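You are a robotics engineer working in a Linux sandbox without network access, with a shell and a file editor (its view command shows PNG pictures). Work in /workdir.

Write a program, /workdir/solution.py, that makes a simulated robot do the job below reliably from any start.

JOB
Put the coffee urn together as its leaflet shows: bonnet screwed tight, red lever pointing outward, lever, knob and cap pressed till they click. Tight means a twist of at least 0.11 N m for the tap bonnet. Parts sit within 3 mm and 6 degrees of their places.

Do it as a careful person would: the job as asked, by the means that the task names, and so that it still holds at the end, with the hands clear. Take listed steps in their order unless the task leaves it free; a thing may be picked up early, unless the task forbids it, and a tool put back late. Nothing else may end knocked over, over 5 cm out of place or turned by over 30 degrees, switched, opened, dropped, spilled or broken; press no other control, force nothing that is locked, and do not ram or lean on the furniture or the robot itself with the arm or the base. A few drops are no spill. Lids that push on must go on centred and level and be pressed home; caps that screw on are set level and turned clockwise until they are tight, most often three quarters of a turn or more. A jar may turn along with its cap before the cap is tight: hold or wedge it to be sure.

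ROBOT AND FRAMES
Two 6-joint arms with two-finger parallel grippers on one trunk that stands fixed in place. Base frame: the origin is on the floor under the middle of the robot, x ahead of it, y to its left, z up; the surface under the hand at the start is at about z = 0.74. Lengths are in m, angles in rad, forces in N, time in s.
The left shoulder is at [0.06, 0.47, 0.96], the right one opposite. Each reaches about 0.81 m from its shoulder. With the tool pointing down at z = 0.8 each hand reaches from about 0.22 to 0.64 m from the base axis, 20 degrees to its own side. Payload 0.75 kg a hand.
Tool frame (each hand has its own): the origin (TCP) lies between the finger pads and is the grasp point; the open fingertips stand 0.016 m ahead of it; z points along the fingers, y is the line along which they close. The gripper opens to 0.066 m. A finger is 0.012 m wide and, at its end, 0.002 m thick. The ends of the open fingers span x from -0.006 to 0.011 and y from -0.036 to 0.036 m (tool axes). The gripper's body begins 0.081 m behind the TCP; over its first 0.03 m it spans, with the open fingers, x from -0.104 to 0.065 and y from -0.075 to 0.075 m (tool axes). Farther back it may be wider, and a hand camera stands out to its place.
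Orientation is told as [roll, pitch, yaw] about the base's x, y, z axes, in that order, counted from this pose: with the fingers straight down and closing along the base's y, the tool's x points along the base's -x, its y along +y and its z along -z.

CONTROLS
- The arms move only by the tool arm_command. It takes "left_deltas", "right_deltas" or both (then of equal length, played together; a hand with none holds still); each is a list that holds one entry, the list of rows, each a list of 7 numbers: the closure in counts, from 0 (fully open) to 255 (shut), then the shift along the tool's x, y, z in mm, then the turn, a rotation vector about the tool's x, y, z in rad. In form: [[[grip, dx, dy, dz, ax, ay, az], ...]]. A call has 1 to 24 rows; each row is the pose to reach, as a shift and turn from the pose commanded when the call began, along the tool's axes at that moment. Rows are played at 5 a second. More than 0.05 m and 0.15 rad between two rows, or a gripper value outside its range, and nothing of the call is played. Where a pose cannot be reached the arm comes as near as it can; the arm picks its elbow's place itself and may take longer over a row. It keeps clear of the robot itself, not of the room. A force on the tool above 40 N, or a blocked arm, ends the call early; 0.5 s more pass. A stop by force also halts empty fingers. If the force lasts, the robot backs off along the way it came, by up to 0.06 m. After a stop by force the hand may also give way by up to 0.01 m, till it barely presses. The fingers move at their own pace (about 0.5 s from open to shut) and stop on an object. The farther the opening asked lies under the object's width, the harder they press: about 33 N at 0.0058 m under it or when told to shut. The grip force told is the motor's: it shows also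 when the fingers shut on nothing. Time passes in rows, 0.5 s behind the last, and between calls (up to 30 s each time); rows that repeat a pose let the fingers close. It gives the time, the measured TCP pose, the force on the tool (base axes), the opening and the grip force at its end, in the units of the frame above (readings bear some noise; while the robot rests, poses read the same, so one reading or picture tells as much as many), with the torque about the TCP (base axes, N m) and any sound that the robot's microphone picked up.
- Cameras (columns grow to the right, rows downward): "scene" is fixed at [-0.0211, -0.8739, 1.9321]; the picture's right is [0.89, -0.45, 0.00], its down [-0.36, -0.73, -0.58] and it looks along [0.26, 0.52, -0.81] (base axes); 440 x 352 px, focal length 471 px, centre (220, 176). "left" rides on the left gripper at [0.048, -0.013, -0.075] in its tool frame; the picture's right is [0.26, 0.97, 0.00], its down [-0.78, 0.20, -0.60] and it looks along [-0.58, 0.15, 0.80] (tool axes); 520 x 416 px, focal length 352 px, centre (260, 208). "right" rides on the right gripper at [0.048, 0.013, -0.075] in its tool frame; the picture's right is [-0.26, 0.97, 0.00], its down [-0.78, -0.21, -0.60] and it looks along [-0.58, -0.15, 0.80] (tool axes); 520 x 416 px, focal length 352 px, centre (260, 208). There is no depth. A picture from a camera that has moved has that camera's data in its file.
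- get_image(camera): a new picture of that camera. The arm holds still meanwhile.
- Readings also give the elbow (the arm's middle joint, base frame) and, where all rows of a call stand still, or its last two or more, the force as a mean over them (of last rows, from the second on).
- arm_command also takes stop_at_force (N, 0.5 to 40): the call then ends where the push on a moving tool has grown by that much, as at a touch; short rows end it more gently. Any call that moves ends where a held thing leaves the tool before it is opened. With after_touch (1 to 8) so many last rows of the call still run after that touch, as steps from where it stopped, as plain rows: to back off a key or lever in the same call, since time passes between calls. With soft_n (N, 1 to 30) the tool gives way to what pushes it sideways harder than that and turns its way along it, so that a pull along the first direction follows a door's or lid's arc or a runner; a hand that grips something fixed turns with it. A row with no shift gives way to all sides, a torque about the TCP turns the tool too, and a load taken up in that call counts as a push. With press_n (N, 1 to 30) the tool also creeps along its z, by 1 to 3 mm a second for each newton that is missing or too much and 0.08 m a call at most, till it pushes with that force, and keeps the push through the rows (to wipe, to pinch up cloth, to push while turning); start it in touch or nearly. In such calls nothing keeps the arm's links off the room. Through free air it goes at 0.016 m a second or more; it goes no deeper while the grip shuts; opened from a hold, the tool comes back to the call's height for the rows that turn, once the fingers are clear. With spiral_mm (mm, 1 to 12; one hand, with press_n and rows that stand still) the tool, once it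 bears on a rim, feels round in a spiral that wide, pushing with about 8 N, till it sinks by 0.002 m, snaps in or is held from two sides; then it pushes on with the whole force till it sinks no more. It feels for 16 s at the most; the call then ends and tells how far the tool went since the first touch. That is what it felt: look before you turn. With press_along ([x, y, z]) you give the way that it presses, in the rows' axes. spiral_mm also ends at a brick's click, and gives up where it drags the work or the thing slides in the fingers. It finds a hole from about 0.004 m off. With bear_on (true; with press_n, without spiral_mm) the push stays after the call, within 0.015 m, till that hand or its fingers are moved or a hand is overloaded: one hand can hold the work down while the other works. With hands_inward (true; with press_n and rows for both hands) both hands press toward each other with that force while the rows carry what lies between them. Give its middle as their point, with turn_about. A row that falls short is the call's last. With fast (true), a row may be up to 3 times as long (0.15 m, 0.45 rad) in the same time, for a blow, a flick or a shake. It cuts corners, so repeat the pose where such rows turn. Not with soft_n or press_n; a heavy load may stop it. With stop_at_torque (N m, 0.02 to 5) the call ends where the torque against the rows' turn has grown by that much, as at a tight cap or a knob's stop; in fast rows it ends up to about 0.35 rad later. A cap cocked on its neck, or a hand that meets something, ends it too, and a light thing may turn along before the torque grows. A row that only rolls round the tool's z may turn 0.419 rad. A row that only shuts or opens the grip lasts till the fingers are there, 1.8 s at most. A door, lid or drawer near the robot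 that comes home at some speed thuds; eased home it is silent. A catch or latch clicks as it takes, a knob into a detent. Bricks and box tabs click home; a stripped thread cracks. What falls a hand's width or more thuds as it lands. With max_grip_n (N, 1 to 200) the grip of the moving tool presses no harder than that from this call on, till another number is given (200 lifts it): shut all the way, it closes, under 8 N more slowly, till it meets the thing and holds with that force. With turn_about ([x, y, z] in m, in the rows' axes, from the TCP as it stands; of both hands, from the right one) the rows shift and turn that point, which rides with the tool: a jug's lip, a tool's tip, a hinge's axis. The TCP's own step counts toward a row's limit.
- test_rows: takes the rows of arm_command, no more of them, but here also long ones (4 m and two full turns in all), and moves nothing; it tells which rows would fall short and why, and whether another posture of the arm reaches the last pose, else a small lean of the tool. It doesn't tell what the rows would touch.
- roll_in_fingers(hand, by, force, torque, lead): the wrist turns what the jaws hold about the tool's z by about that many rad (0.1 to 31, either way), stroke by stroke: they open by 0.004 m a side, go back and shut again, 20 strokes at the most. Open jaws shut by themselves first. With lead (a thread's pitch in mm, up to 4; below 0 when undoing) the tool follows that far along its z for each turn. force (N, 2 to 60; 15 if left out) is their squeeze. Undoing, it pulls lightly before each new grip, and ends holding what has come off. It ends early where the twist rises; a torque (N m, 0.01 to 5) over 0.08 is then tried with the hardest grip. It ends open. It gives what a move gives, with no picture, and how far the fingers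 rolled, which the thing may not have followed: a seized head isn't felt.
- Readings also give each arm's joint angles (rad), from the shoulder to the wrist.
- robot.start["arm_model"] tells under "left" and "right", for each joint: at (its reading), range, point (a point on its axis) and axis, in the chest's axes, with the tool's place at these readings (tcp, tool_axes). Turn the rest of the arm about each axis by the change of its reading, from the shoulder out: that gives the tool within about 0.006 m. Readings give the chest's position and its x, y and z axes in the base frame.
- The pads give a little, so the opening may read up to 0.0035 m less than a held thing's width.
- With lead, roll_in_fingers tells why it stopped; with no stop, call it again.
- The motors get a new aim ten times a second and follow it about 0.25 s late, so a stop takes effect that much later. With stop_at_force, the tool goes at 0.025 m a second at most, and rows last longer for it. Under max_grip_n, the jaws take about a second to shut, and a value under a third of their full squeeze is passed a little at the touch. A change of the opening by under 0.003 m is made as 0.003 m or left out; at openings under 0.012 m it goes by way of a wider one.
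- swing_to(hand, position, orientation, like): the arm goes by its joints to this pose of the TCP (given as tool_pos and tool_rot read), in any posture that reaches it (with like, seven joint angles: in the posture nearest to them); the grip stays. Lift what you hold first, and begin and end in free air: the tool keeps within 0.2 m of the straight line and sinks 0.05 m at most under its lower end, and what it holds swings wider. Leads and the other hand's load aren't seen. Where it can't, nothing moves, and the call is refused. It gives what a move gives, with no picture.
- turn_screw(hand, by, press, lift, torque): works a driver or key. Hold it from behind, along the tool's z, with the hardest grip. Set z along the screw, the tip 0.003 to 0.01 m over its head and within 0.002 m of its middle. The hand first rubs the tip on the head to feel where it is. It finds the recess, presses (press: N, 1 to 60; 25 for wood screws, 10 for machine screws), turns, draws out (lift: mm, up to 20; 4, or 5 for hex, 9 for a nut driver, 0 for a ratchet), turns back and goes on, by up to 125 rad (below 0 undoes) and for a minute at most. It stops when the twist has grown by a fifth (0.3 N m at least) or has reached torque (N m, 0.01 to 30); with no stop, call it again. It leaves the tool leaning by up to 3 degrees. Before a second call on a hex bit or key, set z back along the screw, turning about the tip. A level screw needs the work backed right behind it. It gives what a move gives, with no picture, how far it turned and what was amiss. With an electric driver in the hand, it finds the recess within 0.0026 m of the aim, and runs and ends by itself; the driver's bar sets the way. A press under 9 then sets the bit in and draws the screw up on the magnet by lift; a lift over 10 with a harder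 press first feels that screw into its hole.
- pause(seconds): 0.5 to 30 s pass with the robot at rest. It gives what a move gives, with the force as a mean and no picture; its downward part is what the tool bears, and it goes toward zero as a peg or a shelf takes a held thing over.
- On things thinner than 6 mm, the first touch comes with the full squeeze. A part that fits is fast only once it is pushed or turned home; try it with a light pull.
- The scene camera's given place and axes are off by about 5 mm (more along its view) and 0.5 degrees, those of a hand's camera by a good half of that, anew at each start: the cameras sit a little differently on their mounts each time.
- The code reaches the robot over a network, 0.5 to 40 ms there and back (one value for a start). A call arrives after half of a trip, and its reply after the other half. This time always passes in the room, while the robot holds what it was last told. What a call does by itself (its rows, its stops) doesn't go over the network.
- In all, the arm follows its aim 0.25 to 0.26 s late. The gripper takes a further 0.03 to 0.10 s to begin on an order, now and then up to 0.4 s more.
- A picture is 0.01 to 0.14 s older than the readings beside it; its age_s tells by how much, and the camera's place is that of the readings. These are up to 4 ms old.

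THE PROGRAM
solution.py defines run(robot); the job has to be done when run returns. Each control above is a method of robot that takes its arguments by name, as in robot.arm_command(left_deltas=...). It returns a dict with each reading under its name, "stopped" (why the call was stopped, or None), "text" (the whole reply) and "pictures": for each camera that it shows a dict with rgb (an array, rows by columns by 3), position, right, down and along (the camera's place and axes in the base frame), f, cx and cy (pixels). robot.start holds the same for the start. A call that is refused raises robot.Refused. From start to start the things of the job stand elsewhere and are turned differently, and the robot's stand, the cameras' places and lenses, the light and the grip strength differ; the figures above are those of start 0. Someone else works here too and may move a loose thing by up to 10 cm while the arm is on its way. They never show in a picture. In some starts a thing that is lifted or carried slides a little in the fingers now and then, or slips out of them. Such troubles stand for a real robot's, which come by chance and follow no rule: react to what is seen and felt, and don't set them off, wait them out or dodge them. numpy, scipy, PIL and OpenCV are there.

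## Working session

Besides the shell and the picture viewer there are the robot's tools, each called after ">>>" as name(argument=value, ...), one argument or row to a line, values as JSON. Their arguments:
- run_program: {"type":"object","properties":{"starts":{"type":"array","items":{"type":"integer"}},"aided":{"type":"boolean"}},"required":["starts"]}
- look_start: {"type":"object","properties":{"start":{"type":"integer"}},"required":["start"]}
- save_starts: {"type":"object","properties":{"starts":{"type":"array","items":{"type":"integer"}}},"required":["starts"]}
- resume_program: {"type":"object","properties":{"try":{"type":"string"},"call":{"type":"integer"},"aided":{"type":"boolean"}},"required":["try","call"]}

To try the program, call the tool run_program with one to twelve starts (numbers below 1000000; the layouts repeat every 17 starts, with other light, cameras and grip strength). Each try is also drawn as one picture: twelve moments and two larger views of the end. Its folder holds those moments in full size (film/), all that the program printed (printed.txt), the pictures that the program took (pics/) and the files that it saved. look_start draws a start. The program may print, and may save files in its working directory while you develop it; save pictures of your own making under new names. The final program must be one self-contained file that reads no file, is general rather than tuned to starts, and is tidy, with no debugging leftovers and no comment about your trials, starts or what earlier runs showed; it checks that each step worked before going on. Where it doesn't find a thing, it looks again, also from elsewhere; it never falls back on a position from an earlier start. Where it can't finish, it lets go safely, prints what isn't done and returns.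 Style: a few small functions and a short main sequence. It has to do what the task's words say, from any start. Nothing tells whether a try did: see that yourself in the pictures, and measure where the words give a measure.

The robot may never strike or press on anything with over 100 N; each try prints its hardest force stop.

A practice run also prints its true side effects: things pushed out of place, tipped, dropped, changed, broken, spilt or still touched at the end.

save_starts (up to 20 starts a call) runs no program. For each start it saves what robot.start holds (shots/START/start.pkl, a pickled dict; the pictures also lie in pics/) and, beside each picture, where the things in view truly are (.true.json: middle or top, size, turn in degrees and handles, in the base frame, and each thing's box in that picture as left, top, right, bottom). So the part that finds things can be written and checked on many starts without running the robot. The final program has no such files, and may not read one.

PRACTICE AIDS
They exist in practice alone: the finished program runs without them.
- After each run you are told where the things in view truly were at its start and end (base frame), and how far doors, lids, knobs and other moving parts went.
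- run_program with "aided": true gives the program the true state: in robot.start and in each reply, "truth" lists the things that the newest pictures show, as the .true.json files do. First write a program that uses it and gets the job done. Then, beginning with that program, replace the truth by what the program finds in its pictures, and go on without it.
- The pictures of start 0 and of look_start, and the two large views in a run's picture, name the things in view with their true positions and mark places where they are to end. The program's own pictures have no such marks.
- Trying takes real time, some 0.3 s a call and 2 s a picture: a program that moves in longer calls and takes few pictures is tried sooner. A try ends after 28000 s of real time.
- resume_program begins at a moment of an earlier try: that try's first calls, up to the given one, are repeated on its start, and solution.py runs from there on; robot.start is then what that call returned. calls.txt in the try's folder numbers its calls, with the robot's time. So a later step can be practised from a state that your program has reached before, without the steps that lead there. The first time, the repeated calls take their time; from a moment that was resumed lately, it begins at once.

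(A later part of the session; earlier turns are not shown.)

```bash
cd /workdir; cat src/h_moves.py
```

```text
# ------------------------------------------------------------------- moves

FAINT, PLAIN = 0.28, 0.42  # outlines that show this well may be, or surely are, the thing sought


def aside(cell, arm, hand, posture):
    """Hand poses to both sides of this one, as far as the arm can take them."""
    poses = []
    for sign in (1, -1):
        tries = [hand + sign * sideways * hand.R[:, 1] for sideways in (0.03, 0.02, 0.01)]
        poses.append(next((pose for pose in tries if cell.reachable(arm, pose, posture)), hand))
    return poses


def stripes(spring, views):
    """How well coils show across the spring. Its outline alone is easily taken for other things."""
    found = []
    for view in views:
        across = unit(np.cross(spring.pose.axis, view.camera.p - spring.pose.p))
        points = spring.pose.p + np.mgrid[3:15:0.25, -3:4].reshape(2, -1).T * MM @ [spring.pose.axis, across]
        found.append(outline_match(view, *view.normals(points, across)))
    return np.mean(found)


def clarity(body, views, others):
    """How well the body shows, with allowance for the faint outlines of glass and wire."""
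    score = match(body, views, others)
    if body.name == "spring":
        score = min(score, stripes(body, views))
    return score * {"knob": 1.3, "tube": 1.2, "spring": 1.4}.get(body.name, 1)


def redness(point, views):
    return max(sample(view.tints(), view.pixels(point))[2] for view in views)


def expect(body, views, others, least=FAINT):
    if clarity(body, views, others) < least:
        raise Trouble(f"the {body.name} is not where it was")


def vantage(cell, arms, point, distance, slant=0):
    """The handiest arm and hand pose whose camera sees the point from this distance, between the fingertips.
    Hands that are tilted by about `slant` are preferred."""
    obstacles, found = Obstacles(cell.things), []
    for arm, heading, tilt in itertools.product(arms, HEADINGS, (0, 0.3, 0.5, 0.75, 1)):
        hand = hand_pose(point, heading, tilt) @ Pose(-arm.mount.out(distance * np.array([0, -0.15, 1])))
        sight = np.linspace((hand @ arm.mount).p, point, 12)[:-3]
        found.append((strain(arm, [hand], 0.066, obstacles) + abs(tilt - slant) + 3 * (obstacles.distance(sight).min() < 0), arm, hand))
    cost, arm, hand = min(found, key=lambda entry: entry[0])
    if cost == np.inf:
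        raise Trouble("no camera gets near enough")
    return arm, hand


def look_around(cell, arm, hand, posture):
    """Two views, from both sides of this pose."""
    arm.open()
    first, second = aside(cell, arm, hand, posture)
    cell.travel(arm, first)
    view = arm.look()
    arm.glide(second)
    return [view, arm.look()]


def bore_shows(cap, views):
    outward = np.array([cap.pose.R @ rot_z(angle)[:, 0] for angle in HEADINGS])
    rim = cap.pose.p + 6.3 * MM * outward, np.cross(cap.pose.axis, outward)
    return np.mean([outline_match(view, *view.normals(*rim)) for view in views]) > 0.33


def examine(cell, part):
    """Looks closely at a loose part to tell which way up it rests. Returns how well it shows."""
    middle = part.middle
    arm, hand = vantage(cell, cell.arms, middle, 0.15 + 0.8 * SHAPES[part.name][0].top)
    views = look_around(cell, arm, hand, arm.joints(hand))
    spot, doubt = ground(cell.things, middle, middle + 0.001, 1)[0], spread(5 * MM, 2.5 * MM, 0.06, 0.12)

    def fit_as(*kinds, also=()):
        poses = [*also, *(pose + spot for kind in kinds for pose in attitudes(part.name, kind))]
        refit_among(part, views, cell.things, [(pose, doubt, 0) for pose in poses], convincing=1)

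    fit_as("standing", "lying", "inverted", also=[part.pose])
    if part.name == "cap" and abs(part.pose.axis[2]) > 0.7:  # only its bore tells its two ends apart
        fit_as("inverted")
        if not bore_shows(part, views):
            fit_as("standing")
    return clarity(part, views, cell.things)


def grip(arm, part, fit):
    arm.close(fit.squeeze)
    if not (0.6 if part.name == "seal" else 0.85) * fit.width - 2 < arm.width / MM < fit.width + 3:
        arm.open(opening(fit))
        raise Trouble(f"the fingers missed the {part.name}")
    arm.held, arm.in_hand, arm.taken_from = part, arm.pose.inv() @ part.pose, part.pose
    arm.in_hand.p[1] -= arm.in_hand.out(np.array([fit.offset, 0, fit.hold]) * MM)[1]


def release(arm, width):
    arm.held = None
    arm.open(width)
    arm.glide(stand_off(arm.pose))


def pick(cell, part, route):
    """Looks at the part from two places on the way down, grips it and lifts it."""
    arm, views = route.arm, []
    arm.clicked = False

    def look(leeway, least):
        views.append(arm.look())
        locate(part, views, cell.things, leeway)
        expect(part, views[-1:], cell.things, least)
        return part.pose @ route.grasp

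    arm.open(opening(route.fit))
    hand = part.pose @ route.grasp
    posture = arm.joints(hand)
    above = behind(hand) if cell.reachable(arm, behind(hand), posture) else stand_off(hand)
    cell.travel(arm, max(aside(cell, arm, above, posture), key=lambda pose: norm(pose.p - above.p)))
    hand = look(3 * MM, 0.8 * FAINT)
    arm.glide(stand_off(hand, 0.9), stand_off(hand, 0.3))
    arm.settle(look(1.5 * MM, 0.65 * FAINT), 0.0012)
    grip(arm, part, route.fit)
    arm.glide(arm.pose + 0.04 * UP)


def check_hold(arm, view, others=()):
    """Finds how the held part sits between the fingers, where it may have slid or swung."""
    part, tool = arm.held, arm.pose
    if part.name == "spring":  # its coils give no clear outline between the fingers
        return
    (across, closing, along), pivot = tool.R.T, tool.out(FINGERTIP - [0, 0, 0.004])
    swing = np.r_[np.cross(closing, part.pose.p - pivot), closing]
    narrow = spread(0.4 * MM, MM, 0.005, 0.05) + scatter(0.015 * swing, np.r_[MM * closing, 0, 0, 0])
    wide = narrow + scatter(0.08 * swing, np.r_[3 * MM * across, 0, 0, 0], np.r_[3 * MM * along, 0, 0, 0])
    guesses, soft = [(part.pose, narrow, 0), (part.pose, wide, 0.05), *swivelled(part, part.pose.axis, wide)], part.name == "seal"
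    if soft:  # it flattens, swells a little in the other directions, and swings at a light touch
        flattening = max(0, 0.95 - arm.width / (FITS["seal"].width * MM))
        part.squash = flattening * (0.1 * np.eye(3) - 1.1 * scatter(closing @ part.pose.R))
        guesses += [(Pose(pivot, rot(sign * angle * closing)) @ (part.pose + -pivot), narrow + scatter(0.04 * swing), 0.01)
                    for angle in (0.1, 0.2, 0.32, 0.46) for sign in (1, -1)]
    refit_among(part, [view], others, guesses, convincing=1 if soft else 0.55)
    arm.in_hand, part.squash = tool.inv() @ part.pose, np.zeros((3, 3))


def scatter(*twists):
    return sum(np.outer(twist, twist) for twist in twists)


def lower(arm, goal, step=0.003):
    """Lowers the hand toward its goal until something stops it."""
    heights = [arm.pose.p[2] - goal.p[2]]
    while heights[-1] > 0.001 and (len(heights) < 3 or heights[-3] - heights[-1] > 0.5 * step):
        arm.glide(goal + max(heights[-1] - step, 0) * UP)
        heights.append(arm.pose.p[2] - goal.p[2])


def push(arm, goal, force):
    """Bears down with this force at the fingertips, keeping the hand above its goal."""
    hand = goal + max(arm.pose.p[2] - goal.p[2] - 0.0015, 0) * UP
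    q = arm.joints(hand)
    aim = arm.order(q, arm.joints(hand + -0.003 * UP) - q, np.r_[force, np.cross(hand.R @ FINGERTIP, force)])
    arm.play([(arm.aim + aim) / 2, aim, aim])


def drive(arm, goal, most, brace=np.zeros(3), creep=0.007):
    """Pushes toward the goal, harder while nothing gives, until a click or the force `most`, or until the hand creeps aside.
    Hard pushes lean along `brace`."""
    force, correction, start = 2.0, np.zeros(3), arm.pose.p
    for _ in range(40):
        if arm.clicked or arm.reply["stopped"] or arm.pose.p[2] < goal.p[2] + 0.001 or norm((arm.pose.p - start)[:2]) > creep:
            break
        before = arm.pose.p[2]
        push(arm, goal + correction, -force * UP + 0.45 * max(force - 8, 0) * brace)
        gained = (before - arm.pose.p[2]) / MM
        if force >= most and gained < 0.7:
            break
        force = np.clip(force + max(3 - 1.5 * gained, -3), 0, most)
        correction = 0.7 * correction + 0.5 * (goal.p - arm.pose.p) * [1, 1, 0]
    arm.ease()


def set_down(cell, arm, rest):
    """Puts the held part on the table in this pose."""
    cell.travel(arm, (rest + 0.04 * UP) @ arm.in_hand.inv())
    check_hold(arm, arm.look())
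    arm.settle((rest + 0.006 * UP) @ arm.in_hand.inv())
    lower(arm, (rest + -0.004 * UP) @ arm.in_hand.inv())
    arm.ease()
    arm.held.pose = rest + (arm.held.pose.p - rest.p) * [1, 1, 0]
    release(arm, arm.width + 0.017)


def set_aside(cell, arm):
    """Puts the held part on the handiest free spot, the same way up as it was taken."""
    part, obstacles = arm.held, cell.obstacles(arm)
    arm.glide(arm.pose_at(raised(arm, arm.q, max(0.02, TABLE + FITS[part.name].arrive * MM - part.pose.p[2]))))

    def cost(rest):
        hand = rest @ arm.in_hand.inv() + 0.003 * UP
        return strain(arm, [hand, *lifting(hand)], arm.width + 0.017, obstacles)

    poses = [resting(part.name, rot_z(yaw) @ arm.taken_from.R) for yaw in HEADINGS]
    rests = [pose + spot for spot in itertools.islice(free_spots(part, cell.urn, cell.things), 12) for pose in poses]
    if not rests or cost(min(rests, key=cost)) == np.inf:
        raise Trouble(f"there is no place for the {part.name}")
    set_down(cell, arm, min(rests, key=cost))
    cell.job, cell.put_aside = None, part


def scout(cell, arm, hand, posture, guides, parts=()):
    """Measures the urn and some of its pieces from a little behind this pose of the hand. Returns these pieces, the rest and the views."""
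    urn = cell.urn
    arm.open()
    poses = [back(hand, share) for share in (1, 1.4, 1.9, 2.5, 0) for back in (behind, stand_off)]
    hand = next((pose for pose in poses if cell.reachable(arm, pose, posture)), None)
    if hand is None:
        raise Trouble(f"the {arm.name} arm cannot look at the urn")
    views = look_around(cell, arm, hand, posture)
    urn.covariance = spread(4.5 * MM, 2.5 * MM, 0.003, 0.015)
    refit(urn, views, parts, together=True)
    expect(urn, views, parts)
    site, rest = urn.only(guides), urn.only(set(urn.pieces) - set(guides))
    site.covariance = spread(2.5 * MM, 2 * MM, 0.0005, 0.0005)
    refit(site, views, [rest, *parts], together=True)
    return site, rest, views


def fingertips_on(cell, arms, point):
    """The handiest arm and pose for bearing down on a point with the fingertips. The pose is None where there is none."""
    obstacles = Obstacles([body for body in cell.things if all(body is not arm.held for arm in arms)])

    def cost(arm, hand):
        stretched = np.exp((JOINT_LOW[2] - arm.joints(hand)[2]) / 0.3)
        return strain(arm, [hand + 0.004 * UP, stand_off(hand)], 0.016, obstacles) + 2 * (hand.lean - np.pi)**2 + 5 * stretched

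    hands = [hand_pose(point, heading, tilt) @ Pose((-0.007, 0, -0.016)) for heading in HEADINGS for tilt in np.arange(0.15, 1, 0.15)]
    arm, hand = min(itertools.product(arms, hands), key=lambda way: cost(*way))
    return arm, hand if cost(arm, hand) < np.inf else None


@contextlib.contextmanager
def steadied(cell, arm):
    """Keeps the urn from tipping: this hand bears on the handle opposite the gauge. Gives the force that the gauge can then take."""
    urn, before = cell.urn, cell.urn.pose
    _, hand = fingertips_on(cell, [arm], before.out(HANDLE))
    if hand is None:
        yield 19
        return
    arm.steadying = True
    try:
        scout(cell, arm, hand, arm.joints(hand), ("pot",))
        hand = urn.pose @ before.inv() @ hand
        arm.open(0.016)
        arm.glide(hand + 0.008 * UP)
        lower(arm, hand + -0.008 * UP)
        for force in (5, 10):
            push(arm, hand + -0.008 * UP, -force * UP)
        yield 30
    finally:
        urn.pose, arm.steadying = before, False
        arm.ease()
        arm.glide(arm.pose + 0.01 * UP, stand_off(arm.pose))
        cell.park(arm)
```

```bash
cd /workdir; cat src/i_steps.py src/j_main.py
```

```text
# ------------------------------------------------------------------- steps

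class Job:
    """A part on its way to its place, which is measured by the arm that takes it there."""

    def __init__(self, cell, part, route):
        self.cell, self.part, self.route = cell, part, route
        self.name, self.arm, self.fit = part.name, route.arm, FITS[part.name]
        self.engaged, self.fastened, self.twists = False, False, []
        self.site = self.rest = None

    def measure(self, part_is_there):
        """Looks at the part's place from both sides. Returns the views."""
        fit, self.site = self.fit, self.cell.urn
        top = max(frame.p[2] + solid.top for _, solid, frame in self.site.only(fit.guides).solids(SHAPES))
        height, parts, guides = (top - TABLE) / MM - fit.hold, [], fit.guides
        if part_is_there:
            self.part.pose = self.place(fit.seat)
            height, parts = max(height, fit.seat), [self.part]
        hand, posture = self.place(height) @ self.route.grasp, self.arm.joints(self.place(fit.seat + fit.drop) @ self.route.grasp)
        if part_is_there and self.name == "lid":  # from close by or from above, the lid would hide the whole pot
            hand = vantage(self.cell, [self.arm], self.place(130).p, 0.26, slant=0.5)[1]
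            posture = self.arm.joints(hand)
        if part_is_there and self.name == "spreader":  # it hides its own guides
            guides += ("pot",)
        self.site, self.rest, views = scout(self.cell, self.arm, hand, posture, guides, parts)
        return views

    def place(self, height):
        return self.site.pose @ self.fit.at(height) @ self.route.turn

    def hand(self, height):
        return self.place(height) @ self.arm.in_hand.inv()

    @property
    def height(self):
        return self.site.pose.into(self.part.pose.p)[2] / MM

    @property
    def deepest(self):
        return self.hand(self.fit.seat + self.fit.drop - (6 if self.name in CLICKING else 4))

    @property
    def brace(self):
        """A push on the tap leans toward the pot, so that the urn stays on its feet."""
        return -self.site.pose.R[:, 0] * (self.fit.site == TAP)

    @property
    def swivel(self):
        """By how much a part that has to point one way misses it, as a share of what is allowed."""
        return self.fit.keyed * abs((self.place(0).inv() @ self.part.pose).yaw) / ALLOWED_ANGLE

    @property
    def error(self):
        """The part's largest error as a share of what is allowed. It cannot really be under its seat."""
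        error = self.place(self.fit.seat).inv() @ self.part.pose
        error.p[2] *= 1 if error.p[2] > 0 else 0.3
        return max(norm(error.p) / ALLOWED_SHIFT, error.lean / ALLOWED_ANGLE, self.swivel)

    def look_at_hold(self):
        view = self.arm.look()
        check_hold(self.arm, view, [self.site, self.rest])
        return view

    def glance(self, view):
        self.site.covariance = spread(1.2 * MM, 0.8 * MM, 0.0005, 0.0005)
        refit(self.site, [view], [self.rest, self.part])


def bring(job):
    """Carries the part over its place."""
    job.cell.travel(job.arm, job.hand(job.fit.arrive))
    view = job.look_at_hold()
    if job.fit.keyed:
        expect(job.part, [view], [job.site, job.rest])


def check_room(job):
    """Makes sure that the hand can take the part all the way to its seat, as it is held now."""
    q = job.arm.joints(job.hand(job.fit.seat + job.fit.drop))
    if joint_room(q) < -0.05 or Obstacles([job.site, job.rest]).room(job.arm, q, job.arm.width) < 0.3:
        raise Trouble(f"the {job.name} has shifted in the fingers")


def enters(job):
    """Lowers the part. Returns whether it has gone in. The seal needs a push for that, too light to tip it over on the rim."""
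    arm, soft = job.arm, job.name == "seal"
    if soft:
        arm.close(30)
    arm.settle(job.hand(job.fit.entry + 3))
    lower(arm, job.deepest)
    if soft:
        drive(arm, job.deepest, 6, creep=0.0028)
        job.look_at_hold()
    return job.height < job.fit.entry - job.fit.depth and not (soft and job.part.pose.lean > 0.15)


def engage(job):
    """Lowers the part into its place. Where it catches, the hand looks again, then tries around that place."""
    arm, fit, measured = job.arm, job.fit, job.site.pose
    for attempt in range(8):
        check_room(job)
        arm.settle(job.hand(fit.entry + 6))
        if attempt < 2 and job.name != "pump":  # the pump does not stand out against the inside of the pot
            view = job.look_at_hold()
            if fit.site != POT or job.name == "knob":
                job.glance(view)
            measured = job.site.pose
        elif attempt:
            job.site.pose = measured + fit.search * MM * rot_z(attempt * np.pi / 3)[:, 0]
        job.engaged = enters(job)
        if job.engaged:
            return
    raise Trouble(f"the {job.name} does not go in")


def set_on_thread(job):
    """Makes sure that the bonnet rests level on its thread, and not on the plunger's collar just above it."""
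    arm, thread = job.arm, job.fit.seat + job.fit.drop
    for _ in range(7):
        if job.height < thread + 3.5 and job.part.pose.lean < 0.08:
            return
        arm.settle(job.hand(thread + 10))
        job.look_at_hold()
        arm.settle(job.hand(thread + 7))
        lower(arm, job.deepest)
    raise Trouble("the bonnet does not get down to its thread")


def stroke(job, hand, start, end, press):
    """Turns the hand about the part's axis. Returns the twist against it, from the motors' torque and the wrist's lag."""
    arm, q, aims = job.arm, job.arm.q, []
    for angle in np.linspace(start, end, 9)[1:]:
        before, q = q, arm.joints(hand.turned(angle, job.place(0).p))
        aims.append(arm.order(q, q - before, np.r_[-press * UP, 0, 0, 0]))
    arm.play(aims + aims[-1:] * 3)
    arm.check()
    lag = wrap(arm.pose.yaw - hand.yaw - end)
    return (arm.reply[f"{arm.name}_wrist_torque"][2] + JOINT_STIFFNESS[5] * lag) / 2


def follow(job, height):
    """Looks how far the bonnet has come down and where the urn has crept meanwhile. Returns whether the bonnet stands straight."""
    part, urn = job.part, job.cell.urn
    part.pose, part.covariance = job.place(height), spread(2 * MM, MM, 0.003, 0.003)
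    if refit(part, [job.arm.look()], [job.site, job.rest]) < 0.36:
        return False
    creep = (part.pose.p - job.place(job.height).p) * [1, 1, 0]
    sideways = creep @ urn.pose.R[:, 1]
    for body in (job.site, job.rest, urn):
        body.pose = body.pose.turned(0.7 * sideways / (TAP[0] * MM), job.place(0).p) + creep
    return True


def screw(job):
    """Turns the bonnet clockwise, stroke by stroke, until it is down and twice takes well over the twist that was asked.
    The twist rises and falls as the fingers pass the ribs, so the last strokes end at two different angles."""
    set_on_thread(job)
    arm, fit, start, height, blocked = job.arm, job.fit, 0.0, job.height, []
    hand = job.hand(height)
    for count in range(38):
        down = height < fit.seat + 2.5
        end = -SCREW_STROKE / (2 if down and count % 2 else 1)
        job.twists.append(stroke(job, hand, start, end, 5 if height > fit.seat + 4 else 1))
        fingers_slid = arm.width / MM < fit.width - 2
        blocked.append(fingers_slid or job.twists[-1] > np.median(job.twists[:20]) + 1.4 * TIGHT)
        job.fastened = down and sum(blocked[-5:]) >= 2
        arm.ease()
        if job.fastened:
            return
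        arm.held, start = None, SCREW_STROKE
        arm.open(opening(fit))
        stroke(job, hand, end, start, 0)
        if not follow(job, height):
            return
        height = max(fit.seat, (height + job.height) / 2)
        hand = job.place(height) @ job.route.grasp
        arm.settle(hand.turned(start, job.place(0).p), 0.0012)
        grip(arm, job.part, fit)


def push_home(job):
    arm, cell = job.arm, job.cell
    if job.name == "seal":
        with steadied(cell, cell.other(arm)) as most:
            arm.close(30)
            drive(arm, job.deepest, min(most, job.fit.press))
    elif not arm.clicked and job.name != "spring":
        drive(arm, job.deepest, job.fit.press, job.brace)
    if arm.width > 0.003 and (job.fit.site == GAUGE or job.fit.keyed):
        arm.settle(job.hand(job.height), 0.0012)


def secure(job):
    """Brings an engaged part home and lets go of it."""
    try:
        (screw if job.name == "bonnet" else push_home)(job)
    finally:
        if job.name in CLICKING:
            job.fastened = job.arm.clicked
        release(job.arm, opening(job.fit))


def tamp(job, force):
    """Presses on the part's top with the fingertips until it clicks."""
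    cell, part, top = job.cell, job.part, UP * SHAPES[job.name][0].top
    arm, hand = fingertips_on(cell, [job.arm] if job.fit.site == GAUGE else cell.arms, part.pose.out(top))
    if hand is None:
        raise Trouble(f"the {job.name} cannot be pressed")
    before = part.pose
    site, rest, views = scout(cell, arm, hand, arm.joints(hand), job.fit.guides, [part])
    part.pose, part.covariance = site.pose @ job.site.pose.inv() @ before, spread(MM, MM, 0.01, 0.02)
    refit(part, views, [site, rest])
    hand, arm.clicked = hand + (part.pose.out(top) - before.out(top)), False
    arm.open(0.004)
    arm.glide(stand_off(hand, 0.6))
    arm.settle(hand + 0.005 * UP)
    with steadied(cell, cell.other(arm)) if job.fit.site == GAUGE else contextlib.nullcontext(force) as most:
        lower(arm, hand + -0.008 * UP)
        drive(arm, hand + -0.008 * UP, min(force, most), job.brace, creep=0.0042)
        job.fastened = arm.clicked
        arm.glide(arm.pose + 0.01 * UP, stand_off(hand))


def find_on_urn(job):
    """Measures the part where it was left, be it home, high or askew. Returns whether it is there at all."""
    part, fit = job.part, job.fit
    job.cell.bodies[job.name] = part
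    views = job.measure(part_is_there=True)
    seat, askew = job.place(fit.seat), spread(1.5 * MM, 3 * MM, 0.06, 0.15)
    cocked = [(fit.seat + 2, 0.2), (fit.entry - 4, 0.2), (fit.entry - 4, 0.45)]
    guesses = [(seat, spread(0.5 * MM, 1.5 * MM, 0.01, 0.08), 0)]
    if job.name == "spring":  # on the stem it can rest nowhere else
        refit_among(part, views, [job.site, job.rest], guesses)
        return stripes(part, views) > 0.07
    guesses += [(job.place(height), askew, 0.05) for height in np.arange(fit.seat + 3, fit.entry + 4, 8)]
    guesses += [(job.place(height) @ Pose(R=rot(lean * rot_z(heading)[:, 0])), askew, 0.1) for height, lean in cocked for heading in HEADINGS[::4]]
    guesses += [(seat @ Pose(R=rot_z(yaw)), askew, 0.05) for yaw in HEADINGS[1:] if fit.keyed]
    refit_among(part, views, [job.site, job.rest], guesses)
    if job.name in ("lever", "seal") and redness(part.pose.out(0.75 * SHAPES[job.name][0].top * UP), views) < 0.35:
        return False
    resembles_its_place = job.name in ("plunger", "spreader", "lid")
    return match(part, views, [job.site, job.rest]) > (PLAIN if resembles_its_place else FAINT)


def work_loose(job):
    """A lever that has clicked in cannot be turned: this takes it off again, with a light pull and a twist to and fro."""
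    arm, hand = job.arm, job.arm.pose
    for angle in (0.04, -0.04, 0.07, -0.07, 0.11, -0.11):
        if arm.clicked:
            arm.glide(hand.turned(angle, job.part.pose.p) + 0.004 * UP)
    job.fastened = arm.clicked


def grip_again(job):
    """Takes hold of a part that does not sit right, and sets it in anew unless it is stuck in its place."""
    arm, part, width = job.arm, job.part, opening(job.fit)
    hand = part.pose @ job.route.grasp
    if strain(arm, [hand], width, job.cell.obstacles(arm)) == np.inf:
        hand = Pose(hand.out(FINGERTIP), (job.place(0) @ job.route.grasp).R) @ Pose(-FINGERTIP)
    entered = job.height < job.fit.entry - 1
    stuck = entered and (job.name == "bonnet" or job.name == "seal" and part.pose.lean < 0.12)
    arm.clicked = job.fastened and job.name in CLICKING
    arm.open(width)
    job.cell.travel(arm, stand_off(hand))
    arm.settle(hand, 0.0012)
    grip(arm, part, job.fit)
    arm.taken_from = job.place(0)
    if job.swivel > 0.5:
        work_loose(job)
    if not (stuck or job.fastened):
        engage(job)


def fetch(cell, part):
    """Takes a loose part to its place, by way of a spot on the table where it needs another grip."""
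    cell.bodies[part.name], cell.job = part, None
    for _ in range(8):
        route, fallen = plan(cell.arms, part, cell.urn, cell.things), part.fallen
        if not route.spot:
            break
        pick(cell, part, route)
        set_down(cell, route.arm, route.spot)
        if fallen and examine(cell, part) < FAINT:
            raise Trouble(f"the {part.name} has rolled away")
    else:
        raise Trouble(f"the {part.name} cannot be brought into a good grip")
    job = Job(cell, part, route)
    job.measure(part_is_there=False)
    pick(cell, part, route)
    cell.job = job
    bring(job)
    engage(job)


def find_again(cell, name):
    """After a mishap: the part where it lies loose, or None when it is on the urn."""
    best, parts, job = (FAINT, None), (cell.put_aside, cell.bodies.get(name)), cell.job
    engaged = job and job.engaged
    if engaged:
        job.engaged = False
        if find_on_urn(job):
            return None
    cell.put_aside = None
    for part in parts:
        if part and part.name == name and best[0] < PLAIN:
            cell.bodies[name] = part
            cell.doubts.append((name, part.middle))
            best = max(best, (examine(cell, part), part), key=lambda entry: entry[0])
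    if best[0] < PLAIN and job and not engaged and find_on_urn(job):
        return None
    if best[1] is None:
        raise Trouble(f"the {name} was not found")
    return best[1]


def fit_part(cell, name, again):
    part = find_again(cell, name) if again or name not in cell.bodies else cell.bodies[name]
    if part:
        fetch(cell, part)
        secure(cell.job)
    job = cell.job
    for attempt in range(5):
        if not find_on_urn(job):
            raise Trouble(f"the {name} is not on the urn")
        loose = name in (*CLICKING, "bonnet") and not job.fastened
        if job.error < (job.fit.share if attempt < 2 else 1) and not loose:
            cell.pieces[name], cell.job = job.fit.at(job.fit.seat), None
            del cell.bodies[name]
            return
        if loose and name in CLICKING and job.error < 1.7 and job.swivel < 0.5 and attempt % 2 == 0:
            tamp(job, 22 + 2 * attempt)
        else:
            grip_again(job)
            secure(job)
    raise Trouble(f"the {name} does not sit right")


# -------------------------------------------------------------------- main

def clear_hands(cell):
    """Puts down what is still held and takes both arms out of the way."""
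    for arm in cell.arms:
        arm.ease()
        if arm.held:
            set_aside(cell, arm)
        elif arm.pose.p[2] < TABLE + 0.25:
            arm.glide(stand_off(arm.pose))
    for arm in cell.arms:
        cell.park(arm)


def let_go(arm):
    """The last resort for a part that cannot be put aside: the hand lowers it where it is."""
    with contextlib.suppress(Trouble, arm.robot.Refused):
        lower(arm, arm.pose + (TABLE - arm.held.pose.p[2]) * UP)
    if arm.held:
        release(arm, arm.width + 0.017)


def run(robot):
    cell, todo, troubles = Cell(robot), list(FITS), 0
    stocked = False
    while todo and troubles < 8:
        try:
            if not stocked:
                clear_hands(cell)
                take_stock(cell)
                stocked = True
            fit_part(cell, todo[0], again=troubles > 0)
            todo.pop(0)
            troubles = 0
        except (Trouble, robot.Refused, ValueError) as trouble:
            print(f"{todo[0]}: {trouble}")
            stocked, troubles = False, troubles + 1
    try:
        clear_hands(cell)
    except (Trouble, robot.Refused) as trouble:
        print(trouble)
        for arm in cell.arms:
            if arm.held:
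                let_go(arm)
    print(f"Not done: {', '.join(todo)}." if todo else "The urn is assembled.")
```

```bash
cd /workdir; cat src/e_plan.py
```

```text
# ---------------------------------------------------------------- planning

@dataclass
class Fit:
    """How a part is held and where it goes. Lengths in mm, heights above the table, forces in N."""
    site: tuple       # place of its axis on the urn
    guides: tuple     # the pieces whose outline shows that place
    arrive: float     # height of its underside as it comes in
    entry: float      # ... as it begins to engage
    seat: float       # ... when it is home
    hold: float       # height of the fingertips on the part
    width: float      # its width there
    squeeze: float
    depth: float = 3  # how far past its entry it has to get to be surely in
    drop: float = 0   # how far it may slide home by itself
    press: float = 5  # the hardest push while it is held
    search: float = 2.2  # how far around its place it is tried when it catches
    reach: float = 3  # how far level fingers would reach past its axis
    share: float = 0.85  # of the allowed error, above which it is worth another try
    keyed: bool = False
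    play: float = 16  # how much wider than the part the fingers open
    offset: float = 0  # how far from its axis it is gripped
    roll: float = 0   # by how much the grip is turned about the part's x axis
    heading: float = None  # the only heading of the hand at which the fingers meet it squarely

    def at(self, height):
        return Pose(np.r_[self.site, height] * MM)


FITS = {
    "plunger": Fit(TAP, ("tap",), 105, 71, 46, 44, 6.8, 25),
    "spring": Fit(TAP, ("plunger", "tap"), 140, 111, 75.5, 6.5, 12.4, 8, drop=6),
    "bonnet": Fit(TAP, ("plunger", "tap"), 137, 111, 64, 14, 36.6, 20, drop=6, reach=11),
    "lever": Fit(TAP, ("plunger", "bonnet"), 140, 111, 99, 7, 18, 40, depth=5.5, press=26, search=3, keyed=True),
    "seal": Fit(GAUGE, ("gauge",), 90, 58.3, 45, 19, 20, 6, press=25, share=0.45),
    "tube": Fit(GAUGE, ("seal", "gauge"), 100, 72.5, 46, 78, 12, 25, press=7),
    "cap": Fit(GAUGE, ("tube", "seal"), 195, 168, 156, 6.5, 20, 35, depth=5.5, press=12),
    "pump": Fit(POT, ("pot",), 192, 46, 38, 129, 12, 30, search=4.5),
    "basket": Fit(POT, ("pump",), 208, 184, 108, 33, 19.6, 40, drop=10),
    "spreader": Fit(POT, ("pump", "basket"), 208, 184, 156, 10, 23.4, 30, drop=3),
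    "lid": Fit(POT, ("pot", "pump", "spreader"), 205, 176, 166.5, 30, 40, 40, search=3.5),
    "knob": Fit(POT, ("lid",), 230, 205.5, 197, 16.5, 36, 40, press=22),
}
CLICKING = ("lever", "cap", "knob")
REVERSIBLE = ("spring", "seal", "tube")
HANDLE = np.array([70.5, -59.1, 155.5]) * MM
TILTS = np.radians(np.arange(-170, 181, 10))
HEADINGS = np.radians(np.arange(0, 360, 15))
FINGERTIP = np.array([0.0025, 0, 0.016])
PLATFORM = (0.172, 0.818)  # x and z of the front edge of the robot's platform
SCREW_STROKE = 0.45
TIGHT = 0.11  # N m
ALLOWED_SHIFT, ALLOWED_ANGLE = 3 * MM, np.radians(6)


def box_surface(low, high):
    points = np.array(list(itertools.product(*(np.linspace(a, b, 2 + (b - a) // 15) for a, b in zip(low, high)))))
    return points[((points == low) | (points == high)).any(1)] * MM


HOUSING = np.vstack([box_surface((-25, -77, -100), (25, 77, -77)), box_surface((40, -30, -95), (68, 30, -72)),
                     box_surface((-108, -30, -140), (-25, 30, -88))])
FINGER = np.vstack([np.linspace(tip, root, 9) for tip, root in [
    ((-2, 0, 16), (-25, 3, -55)), ((7.5, 0, 16), (28, 3, -55)), ((-2, 2, 16), (-25, 25, -55)),
    ((7.5, 2, 16), (28, 25, -55)), ((2.5, 2, 16), (2, 25, -55))]] + [box_surface((-30, 3, -72), (36, 28, -55)) / MM]) * MM


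class Obstacles:
    """The table, the robot's platform, the leaflet's side of the table and some bodies."""

    def __init__(self, bodies):
        self.solids = [(solid, frame) for body in bodies for _, solid, frame in body.solids(SHAPES, FITTINGS)]
        self.centres = np.reshape([frame.p for _, frame in self.solids], (-1, 3))
        self.reach = np.array([solid.radius + solid.top * np.sin(frame.lean) for solid, frame in self.solids]) + 0.06
        self.tops = np.array([frame.p[2] + solid.top + solid.radius * np.sin(frame.lean) for solid, frame in self.solids]) + 0.06

    def distance(self, points, slim_count=0):
        """So many of the first points may reach into hollow things."""
        (x, y, z), slim = points.T, np.arange(len(points)) < slim_count
        platform = np.maximum(x - PLATFORM[0], z - PLATFORM[1])
        columns = np.maximum(np.hypot(x - 0.06, np.abs(y) - 0.47) - 0.08, z - 0.99)
        leaflet = np.max([0.66 + 0.6 * (z - TABLE) - x, np.abs(y) - 0.38, z - 1.01], 0)
        gaps = np.min([z - TABLE, platform, columns, leaflet], 0)
        near = (np.hypot(x - self.centres[:, :1], y - self.centres[:, 1:2]) < self.reach[:, None]) & (z < self.tops[:, None])
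        for k in np.flatnonzero(near.any(1)):
            solid, frame = self.solids[k]
            gaps[near[k]] = np.minimum(gaps[near[k]], solid.distance(frame.into(points[near[k]]), slim[near[k]]))
        return gaps

    def gaps(self, arm, q, width, load=np.zeros((0, 3)), reaching_in=False):
        """Distances of points on the hand, its load and the forearm, with how far each lies behind the fingertips."""
        tool, elbow = arm.pose_at(q), links(arm.side, q)[2][2]
        finger = FINGER + [0, width / 2, 0]
        hand = np.r_[finger, finger * [1, -1, 1], HOUSING, load]
        wrist = tool.p - 0.2 * tool.axis
        limbs = np.r_[np.linspace(tool.p - 0.12 * tool.axis, wrist, 4), np.linspace(wrist, elbow, 9)]
        gaps = self.distance(np.r_[tool.out(hand), limbs], 2 * len(finger) * reaching_in)
        gaps[len(hand):] -= 0.04
        return gaps, np.r_[0.016 - hand[:, 2], [0.1] * len(limbs)]

    def room(self, arm, q, width):
        """The hand's clearance as a multiple of what it needs."""
        gaps, behind = self.gaps(arm, q, width, reaching_in=True)
        return (gaps / np.clip(0.0012 + 0.06 * behind, 0, 0.006)).min()


def grasp_on(fit, heading, tilt):
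    """The tool's pose in the frame of the part that it holds. Leaning fingers reach a little past its axis."""
    middle = Pose(np.array([fit.offset, 0, fit.hold]) * MM, rot([fit.roll, 0, 0]))
    return middle @ hand_pose(fit.reach * MM * np.sin(tilt) * rot_z(heading)[:, 0], heading, tilt) @ Pose(-FINGERTIP)


def stand_off(hand, share=1.0):
    return hand + share * (0.02 * UP - 0.045 * hand.axis)


def behind(hand, share=1.0):
    """A pose from which the camera has what the hand is going to grip well within its picture."""
    return hand + share * (0.012 * UP + hand.R @ [0.012, 0, -0.05])


def opening(fit):
    return (fit.width + fit.play) * MM


def strain(arm, poses, width, obstacles):
    """A cost for working at these poses: endless where the arm cannot reach them or would touch something."""
    angles = []
    for pose in poses:
        angles.append(arm.joints(pose))
        if joint_room(angles[-1]) < 0 or np.abs(angles[-1] - angles[0]).max() > 1.1:
            return np.inf
    room = np.inf
    for q in angles:
        room = min(room, obstacles.room(arm, q, width))
        if room < 1:
            return np.inf
    from_body = min(norm(np.maximum(pose.p[::2] - PLATFORM, 0)) for pose in poses)
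    cramped = 1.5 * np.exp(-min(map(joint_room, angles)) / 0.12) + 4 / room**3 + 60 * max(0.06 - from_body, 0)
    return cramped + 0.25 * angles[0][3]**2 + 0.04 * angles[0][5]**2


def lifting(hand):
    return [stand_off(hand, 0.5), stand_off(hand), hand + 0.04 * UP]


def strain_tables(arms, fit, pose, bodies, passes=lifting):
    """For each arm, the strain of each tilt and heading for a part at this pose; passes(hand) lists where else the hand has to go."""
    tables = {arm: np.full((len(TILTS), len(HEADINGS)), np.inf) for arm in arms}
    obstacles, others = Obstacles(bodies), Obstacles([body for body in bodies if body.pose is not pose])
    for (i, tilt), (j, heading), arm in itertools.product(enumerate(TILTS), enumerate(HEADINGS), arms):
        hand = pose @ grasp_on(fit, heading, tilt)
        possible = hand.axis[2] < -0.4 and (fit.heading is None or abs(np.sin(heading - fit.heading)) < 0.01)
        cost = strain(arm, [hand, *passes(hand)], opening(fit), obstacles) if possible else np.inf
        if cost < np.inf:
            closing = min(others.room(arm, arm.joints(hand), (fit.width + play) * MM) for play in (0, fit.play / 2))
            slant = np.arctan2(-hand.R[2, 0], -hand.R[2, 2])
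            tables[arm][i, j] = cost + 0.8 * (slant - 0.2)**2 + (1 / closing**3 if closing > 1 else np.inf)
    return tables


@dataclass
class Route:
    """One arm's way of taking a part and of holding it over its goal, against which it is then turned by `turn`."""
    cost: float
    arm: Arm
    fit: Fit
    grasp: Pose
    turn: Pose
    spot: Pose = None


def best_route(fit, takes, puts, slack=0):
    """The part may be let go so many steps of tilt short of its goal, to tip the rest of the way by itself."""
    routes, turning = [], np.where(np.eye(len(HEADINGS)), 0, np.inf if fit.keyed else 0)
    for arm, short in itertools.product(takes, range(-slack, slack + 1)):
        total = takes[arm][:, :, None] + np.roll(puts[arm], short, 0)[:, None, :] + turning + 1.5 * abs(short)
        i, j, k = np.unravel_index(total.argmin(), total.shape)
        grasp = grasp_on(fit, HEADINGS[j], TILTS[i])
        routes.append(Route(total.min(), arm, fit, grasp, grasp_on(fit, HEADINGS[k], TILTS[(i - short) % len(TILTS)]) @ grasp.inv()))
    return min(routes, key=lambda route: route.cost)


def ground(bodies, low, high, step):
    """A grid of places on the table and on the trays among these bodies."""
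    x, y = np.mgrid[low[0]:high[0]:step, low[1]:high[1]:step].reshape(2, -1)
    places = np.c_[x, y, np.full(len(x), TABLE)]
    for tray in (body for body in bodies if "tray" in body.name):
        places[outside_tray(tray.pose, places) < -0.005, 2] += 0.004
    return places


def free_spots(part, urn, bodies):
    """Places with room for the part and free air above it, those in front of the urn first. None is nearer to the table's edge than the trays."""
    solid, obstacles = SHAPES[part.name][0], Obstacles([body for body in bodies if body is not part])
    reach = max(0.045, solid.radius + 0.012, part.fallen * (solid.top / 2 + 0.02))
    column = np.array([rot_z(angle)[:, 0] * radius + height * UP for angle in HEADINGS
                       for radius in np.linspace(0.01, reach, 7) for height in (0.006, 0.05, 0.11, 0.15)])
    spots, front = [], min(body.pose.p[0] for body in bodies if "tray" in body.name) - TRAY_HALF[0] + solid.radius
    for spot in sorted(ground(bodies, (max(front, 0.26), -0.5), (0.55, 0.5), 0.02), key=lambda spot: norm(spot - urn.pose.p + [0.22, 0, 0])):
        if all(norm(spot - other) > 0.07 for other in spots) and obstacles.distance(spot + column).min() > 0.002:
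            spots.append(spot)
            yield spot


def resting(name, R):
    """A part in this attitude on a flat surface, with its middle over the origin."""
    turned = Body(name, Pose(R=R))
    return Pose(-np.r_[turned.middle[:2], turned.outline()[:, 2].min()], R)


def attitudes(name, kind, yaws=HEADINGS):
    """The ways in which a part may rest standing, lying or inverted."""
    if name == "lever":
        leans = {"standing": [(0.26, 0), (0, 0)], "lying": [(np.pi / 2, 1.51), (np.pi / 2, -1.51)], "inverted": [(3.08, 0)]}[kind]
    elif kind == "lying":
        leans = [({"plunger": 1.45, "pump": 1.71}.get(name, np.pi / 2), 0)]
    elif kind == "standing" or name in ("bonnet", "cap", "knob"):
        leans, yaws = [(np.pi * (kind == "inverted"), 0)], yaws[:1]
    else:
        leans = []
    return [resting(name, rot_z(yaw) @ rot_y(lean) @ rot_z(spin)) for lean, spin in leans for yaw in yaws]


def handling(part):
    """How a part is held to be moved about or turned over on the table, and how to get it out of a tight corner."""
    fit, top = FITS[part.name], SHAPES[part.name][0].top / MM
    hold = top - 9 if part.pose.lean > 2.4 else max(fit.hold, min(13.5, top - 4.5))
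    if part.name == "pump" and part.fallen:  # this is where it balances
        hold = 45
    usual = replace(fit, hold=hold, reach=1.5 if part.fallen else fit.reach)
    if part.name != "lever" or not part.fallen:
        return usual, replace(usual, play=7)
    by_hub = usual if part.pose.lean > 2.4 else replace(usual, hold=top / 2, width=top, roll=np.pi / 2, heading=0)
    return replace(usual, hold=13, width=50, squeeze=20, offset=16, heading=np.pi / 2), replace(by_hub, play=9)


def stages(part, urn):
    """The attitudes in which a part may be put down on its way: standing, and for one that has fallen, those before that."""
    name, yaws = part.name, HEADINGS[::3]
    if name == "lever" and part.fallen:
        standing = [resting(name, rot_z(yaw)) for yaw in yaws]
    else:
        standing = attitudes(name, "standing", [urn.pose.yaw])[:name != "tube"]
    return [standing, attitudes(name, "lying", yaws), attitudes(name, "inverted", yaws)][:1 + part.fallen + (part.pose.lean > 2.4)]


def routes_for(arms, part, urn, bodies):
    """The direct route to the urn and, where that is awkward, routes to spots from which a better one leads there."""
    name, rest = part.name, [body for body in bodies if body is not part]
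    moving, cornered = handling(part)
    fit, slack = replace(FITS[name], reach=moving.reach), 2 * (part.fallen and SHAPES[name][0].top < 0.04)

    def fitting(hand):
        axis = (urn.pose @ fit.at(0)).p
        strokes = [hand.turned(angle, axis) for angle in (-SCREW_STROKE, SCREW_STROKE) if name == "bonnet"]
        return [stand_off(hand), hand + UP * (fit.arrive - fit.seat - fit.drop) * MM, *strokes]

    def tables(grip, pose):
        return strain_tables(arms, grip, pose, [*rest, Body(name, pose)])

    puts = strain_tables(arms, fit, urn.pose @ fit.at(fit.seat + fit.drop), rest, fitting)
    routes = [best_route(fit, tables(fit, part.pose), puts)]
    if part.fallen:
        routes[0].cost += {"tube": 0, "pump": np.inf}.get(name, 4)
    if routes[0].cost < 3:
        return routes
    takes, spots = tables(moving, part.pose), list(itertools.islice(free_spots(part, urn, bodies), 6 if moving.offset else 4))
    if all(np.isinf(table).all() for table in takes.values()):
        takes = tables(cornered, part.pose)
    else:
        cornered = None
    ahead = [puts if name == "tube" else {arm: table + np.inf for arm, table in puts.items()}]
    for stage, poses in enumerate(stages(part, urn)):
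        if stage and min(route.cost for route in routes) < 3 + 4 * stage:
            break
        goals = {arm: np.min([goal[arm] for goal in ahead], 0) for arm in arms}
        for pose, spot in ((pose + spot, spot) for spot in spots for pose in poses):
            there = tables(moving, pose)
            if stage:
                onward = 2 + best_route(moving, there, goals, slack).cost
            else:
                onward = 3 if moving.offset else best_route(fit, tables(fit, pose), puts).cost
            route = best_route(cornered, takes, tables(cornered, pose)) if cornered else best_route(moving, takes, there, slack)
            routes.append(replace(route, cost=route.cost + 1 + onward, spot=resting(name, (pose @ route.turn).R) + spot))
            ahead.append({arm: table + onward for arm, table in there.items()})
    return routes


def plan(arms, part, urn, bodies):
    """The best route for a part. One that lies and is alike at both ends may be taken either way up."""
    poses, options = [part.pose], []
    if part.name in REVERSIBLE and part.fallen:
        poses.append(part.pose @ Pose(UP * SHAPES[part.name][0].top, rot_y(np.pi)))
    for pose in poses:
        part.pose = pose if FITS[part.name].keyed else Pose(pose.p, rot_z(bearing(pose.axis)) @ rot_y(pose.lean))
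        options += [(route, part.pose) for route in routes_for(arms, part, urn, bodies)]
    route, part.pose = min(options, key=lambda option: option[0].cost)
    if route.cost == np.inf:
        raise Trouble(f"there is no way to take the {part.name}")
    return route


def raised(arm, q, rise):
    """The joint angles that hold the hand higher up and, where that is out of reach, nearer to the shoulder."""
    pose = arm.pose_at(q) + rise * UP
    while joint_room(arm.joints(pose)) < 0 and norm(pose.p[:2] - shoulder(arm.side)[:2]) > 0.45:
        pose += 0.01 * unit(shoulder(arm.side) - pose.p) * [1, 1, 0]
    return np.clip(arm.joints(pose), JOINT_LOW, JOINT_HIGH)


def way_to(arm, end, obstacles):
    """Joint waypoints from where the arm is to the end that keep the hand and its load well clear."""
    load = arm.pose.into(arm.held.outline()) if arm.held else np.zeros((0, 3))

    def gap(q):
        return obstacles.gaps(arm, q, arm.width, load)[0].min()

    ends, ways = np.array([[gap(arm.q)], [gap(end)]]), []
    for rises in sorted(itertools.product((0, 0.06, 0.13, 0.2), repeat=2), key=sum):
        way = [arm.q, *(raised(arm, q, rise) for q, rise in zip((arm.q, end), rises) if rise), end]
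        path = np.vstack([np.linspace(a, b, 2 + int(np.abs((b - a) * [2, 2, 1.5, 1, 1, 0.5]).max() / 0.06)) for a, b in zip(way, way[1:])])
        places = np.array([arm.pose_at(q).p for q in path])
        gaps, away = np.array([gap(q) for q in path]), norm(places - places[[0, -1], None])
        if (gaps > np.minimum((ends - 0.004 + 0.04 * away).min(0), 0.01)).all():
            ways.append(((np.minimum((ends + 0.25 * away).min(0), 0.03) - gaps).max(), way[1:]))
            if ways[-1][0] < 0.002:
                break
    if not ways:
        raise Trouble(f"the {arm.name} arm has no clear way")
    return min(ways, key=lambda entry: entry[0])[1]
```

```bash
cd /workdir; grep -v "  fit" runs/038_start120/trace.txt | cut -c1-220 | tail -60
```

```text
  expect spring v234 0.48
 EXAM spring v234 q0.48 lean 91/90 at [ 318.0 -203.0  743.0] err [-3.0  4.0 -3.0] tv234
spring: there is no way to take the spring
STOCK t1693/1736 03:36:11 missing [] []
== spring t1693/1736 03:36:11
  expect spring v256 0.52
 EXAM spring v256 q0.52 lean 93/90 at [ 318.0 -203.0  741.0] err [-3.0  4.0 -5.0] tv256
spring: there is no way to take the spring
STOCK t1836/1879 03:41:00 missing [] ["spring off 5 fallen False {'name': 'tap spring', 'centre': [0.321, -0.207, 0.746], 'size': [0.013, 0.013, 0.016], 'yaw': 8.0, 'tilt': 90, 'foot_top_z': [0.737, 0.755], 'view': 276}"
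== pump t1836/1879 03:41:00
 route right c0.9 tilt 30 None
  expect urn v279 0.66
  expect pump v280 0.59
  expect pump v281 0.60
 grip w10.7 g27.4
DROP pump at [ 523.0 -299.0  904.0] t1936/1879 03:41:45
  TEXT 1937.5 None ['heard: thud']
pump: the pump slipped out of the fingers
  MOVED pump v281->v282 [-63.0 324.0 -55.0] to [ 407.0 -218.0  758.0] tilt 99
  MOVED tube v281->v282 [-66.0 154.0   0.0] to [299.0  11.0 746.0] tilt 90
STOCK t2000/2044 03:44:38 missing [] ["spring off 5 fallen False {'name': 'tap spring', 'centre': [0.321, -0.207, 0.746], 'size': [0.013, 0.013, 0.016], 'yaw': 8.0, 'tilt': 90, 'foot_top_z': [0.737, 0.755], 'view': 290}"
== pump t2000/2044 03:44:38
  expect pump v303 0.26
 EXAM pump v303 q0.26 lean 98/99 at [ 471.0 -233.0  758.0] err [ 64.0 -15.0  -0.0] tv303
  expect urn v306 0.65
 INSPECT pump False 0.04 d[-0.1  0.1 -0.0] lean 0.2 yaw -0 fast False TRUE v306 d[ 58.3 218.5 -92.8] tilt 99 yaw 92 urn [484.0  -5.0] -95.0 0
pump: the pump was not found
STOCK t2146/2189 03:47:32 missing [] ["spring off 6 fallen False {'name': 'tap spring', 'centre': [0.321, -0.207, 0.746], 'size': [0.013, 0.013, 0.016], 'yaw': 8.0, 'tilt': 90, 'foot_top_z': [0.737, 0.755], 'view': 326}"
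== pump t2146/2189 03:47:32
  expect pump v328 0.22
 EXAM pump v328 q0.22 lean 97/99 at [ 326.0 -235.0  745.0] err [-81.0 -17.0 -13.0] tv328
  expect urn v331 0.66
 INSPECT pump False 0.02 d[-0.0  0.0  0.1] lean 0.0 yaw -0 fast False TRUE v331 d[ 58.3 218.5 -92.8] tilt 99 yaw 92 urn [484.0  -5.0] -95.0 0
pump: the pump was not found
STOCK t2291/2333 03:50:06 missing [] ["spring off 4 fallen False {'name': 'tap spring', 'centre': [0.321, -0.207, 0.746], 'size': [0.013, 0.013, 0.016], 'yaw': 8.0, 'tilt': 90, 'foot_top_z': [0.737, 0.755], 'view': 351}"
== pump t2291/2333 03:50:06
  expect pump v353 0.44
 EXAM pump v353 q0.44 lean 98/99 at [ 403.0 -215.0  755.0] err [-4.0  3.0 -3.0] tv353
 route right c5.1 tilt 60 [ 318.0 -100.0  740.0]
  expect pump v354 0.42
  expect pump v355 0.40
 grip w10.7 g27.3
  hold err [-3.9 -2.3  2.3] lean 2/1 w10.7
 lowered r left [0.7 1.7 7.7] F [0.0 0.4 1.2]
  expect pump v359 0.57
 EXAM pump v359 q0.57 lean 0/0 at [320.0 -98.0 815.0] err [-5.0  1.0  2.0] tv359
 route right c0.8 tilt 30 None
  expect urn v362 0.64
  expect pump v363 0.61
  expect pump v364 0.61
 grip w10.7 g27.6
  hold err [-5.5  0.4  2.6] lean 0/0 w10.7
 lowered r left [0.2 0.7 5.0] F [ 1.3 -0.3  0.8]
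 engaged h39.0 lat [0.9 1.2]
  push r 2 left [0.3 1.0 4.7] F [-2.8 -2.5  4.1] w10.7
  push r 5 left [0.2 1.2 4.6] F [ 1.2  2.3 10.5] w10.7
  push r 5 left [0.3 1.6 4.4] F [ 2.0  2.3 10.3] w10.7
  expect urn v367 0.66
 INSPECT pump True 0.38 d[ 0.4 -0.3  1.0] lean 0.3 yaw -0 fast False TRUE v367 d[ 1.2 -0.3  0.1] tilt 0 yaw -93 urn [484.0  -5.0] -95.0 0
END t2512/2507 03:53:08 ['seal+2', 'tube FAILED', 'plunger+1', 'spring FAILED', 'pump+3']
```

```bash
cd /workdir; grep -v "  fit" runs/038_start120/trace.txt | cut -c1-200 | grep -n -B14 -A12 "no clear way" | head -70; cat dev/rl.py | head -60; cat dev/t65.py
```

```text
67-  expect tube v91 0.57
68- grip w10.5 g26.7
69-DROP tube at [ 493.0 -287.0  847.0] t608/566 03:12:49
70-  TEXT 609.7 None ['heard: thud']
71-tube: the tube slipped out of the fingers
72-  MOVED tube v91->v92 [142.0 312.0 -59.0] to [ 597.0 -138.0  746.0] tilt 90
73-STOCK t670/715 03:15:07 missing [] []
74-== tube t670/715 03:15:07
75-  expect tube v114 0.45
76- EXAM tube v114 q0.45 lean 89/90 at [ 592.0 -137.0  747.0] err [-5.0  1.0  1.0] tv114
77- route right c8.0 tilt 90 [ 403.0 -183.0  746.0]
78-  expect tube v115 0.58
79-  expect tube v116 0.58
80- grip w10.5 g26.9
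81:tube: the right arm has no clear way
82:tube: the right arm has no clear way
83:tube: the right arm has no clear way
84-  hold err [-5.5  0.8  1.4] lean 90/90 w10.3
85- lowered r left [0.0 0.8 4.5] F [-2.1 -2.1  4.1]
86-STOCK t881/925 03:19:19 missing [] []
87-== plunger t881/925 03:19:19
88- route right c0.5 tilt 10 None
89-  expect urn v140 0.58
90-  expect plunger v141 0.63
91-  expect plunger v142 0.64
92- grip w5.7 g27.2
93-DROP plunger at [ 300.0 -216.0  861.0] t969/925 03:19:53
94-  TEXT 969.9 None ['heard: thud']
95-plunger: the plunger slipped out of the fingers
from off import *
load('defg')
class Run:
    def __init__(s,name):
        s.dir=sorted(glob.glob(f'/workdir/runs/{name}*'))[-1];s.L=pickle.load(open(s.dir+'/log.pkl','rb'));s.cache={}
    def arm(s,n):
        a=Arm.__new__(Arm);c=s.L['cal'][n];a.name=n;a.side=1 if n=='left' else -1;a.zero=c['zero'];a.shift=c['shift'];a.mount=Pose(*c['mount']);a.table_colour=c['table_colour'];a.held=None;return a
    def view(s,i):
        if i not in s.cache:
            d=s.L['views'][i];a=s.arm(d['arm']);a.q=d['q'];a.width=d['width']
            v=View(a,dict(d,rgb=cv2.imdecode(d['jpg'],1)));v.truth={NAMES.get(t['name'],t['name']):t for t in d['truth'] or []};v.index=i;s.cache[i]=v
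        return s.cache[i]
    def body(s,d):
        b=Body(d['name'],Pose(*d['pose']),{k:Pose(*v) for k,v in d['pieces'].items()});b.covariance=d['cov'];return b
    def fit(s,i):
        f=s.L['fits'][i];return s.view(f['view']),s.body(f['before']),s.body(f['after']),[s.body(o) for o in f['others']],f
    def show(s,i,size=390,which='after',full=False):
        v,b0,b1,o,f=s.fit(i);b=b1 if which=='after' else b0
        if full or 'urn' in b.pieces: im=cv2.resize(overlay(v,[b],o),(size,size*4//5),interpolation=cv2.INTER_AREA)
        else:
            P=b.edges(v,o)[0];P=P if len(P) else b.pose.p[None];c=(P.max(0)+P.min(0))/2;im=overlay(v,[b],o,c,max(.018,.6*norm(P.max(0)-P.min(0))),size)
        return im,f"{i} {f['tag'][-8:]} {list(b.pieces)[-1]} {f['quality']:.2f}"
    def raw(s,i,size=390): return cv2.resize(gam(s.view(i).rgb)[::-1,::-1],(size,size*4//5),interpolation=cv2.INTER_AREA),f'v{i}'
if __name__=='__main__':
    r=Run(sys.argv[1]);A=sys.argv[2:];size=520 if len(A)<=3 else 390 if len(A)<=8 else 310
    o=[r.raw(int(a[1:]),size) if a[0]=='v' else r.show(int(a[1:]),size,full=True) if a[0]=='F' else r.show(int(a[1:]),size,'before') if a[0]=='b' else r.show(int(a),size) for a in A]
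    sheet([x[0] for x in o],'/workdir/view/a.png',min(len(A),1560//size),[x[1] for x in o])
from t61 import *
S={True:[],False:[],None:[]}
for pat in sys.argv[1].split(','):
    for run,name,there,V,site,rest in cases(pat,['spring']):
        seat=site.pose@FITS['spring'].at(75.5);p=Body('spring',seat)
        refit_among(p,V,[site,rest],[(seat, spread(0.5 * MM, 1.5 * MM, 0.01, 0.08), 0)])
        e=seat.inv()@p.pose;e.p[2]*=1 if e.p[2]>0 else .3
        S[there].append((stripes(p,V),max(norm(e.p)/ALLOWED_SHIFT,e.lean/ALLOWED_ANGLE)))
for k in S: print(k,' '.join(f"{a:.2f}({e:.1f})" for a,e in sorted(S[k])))
```

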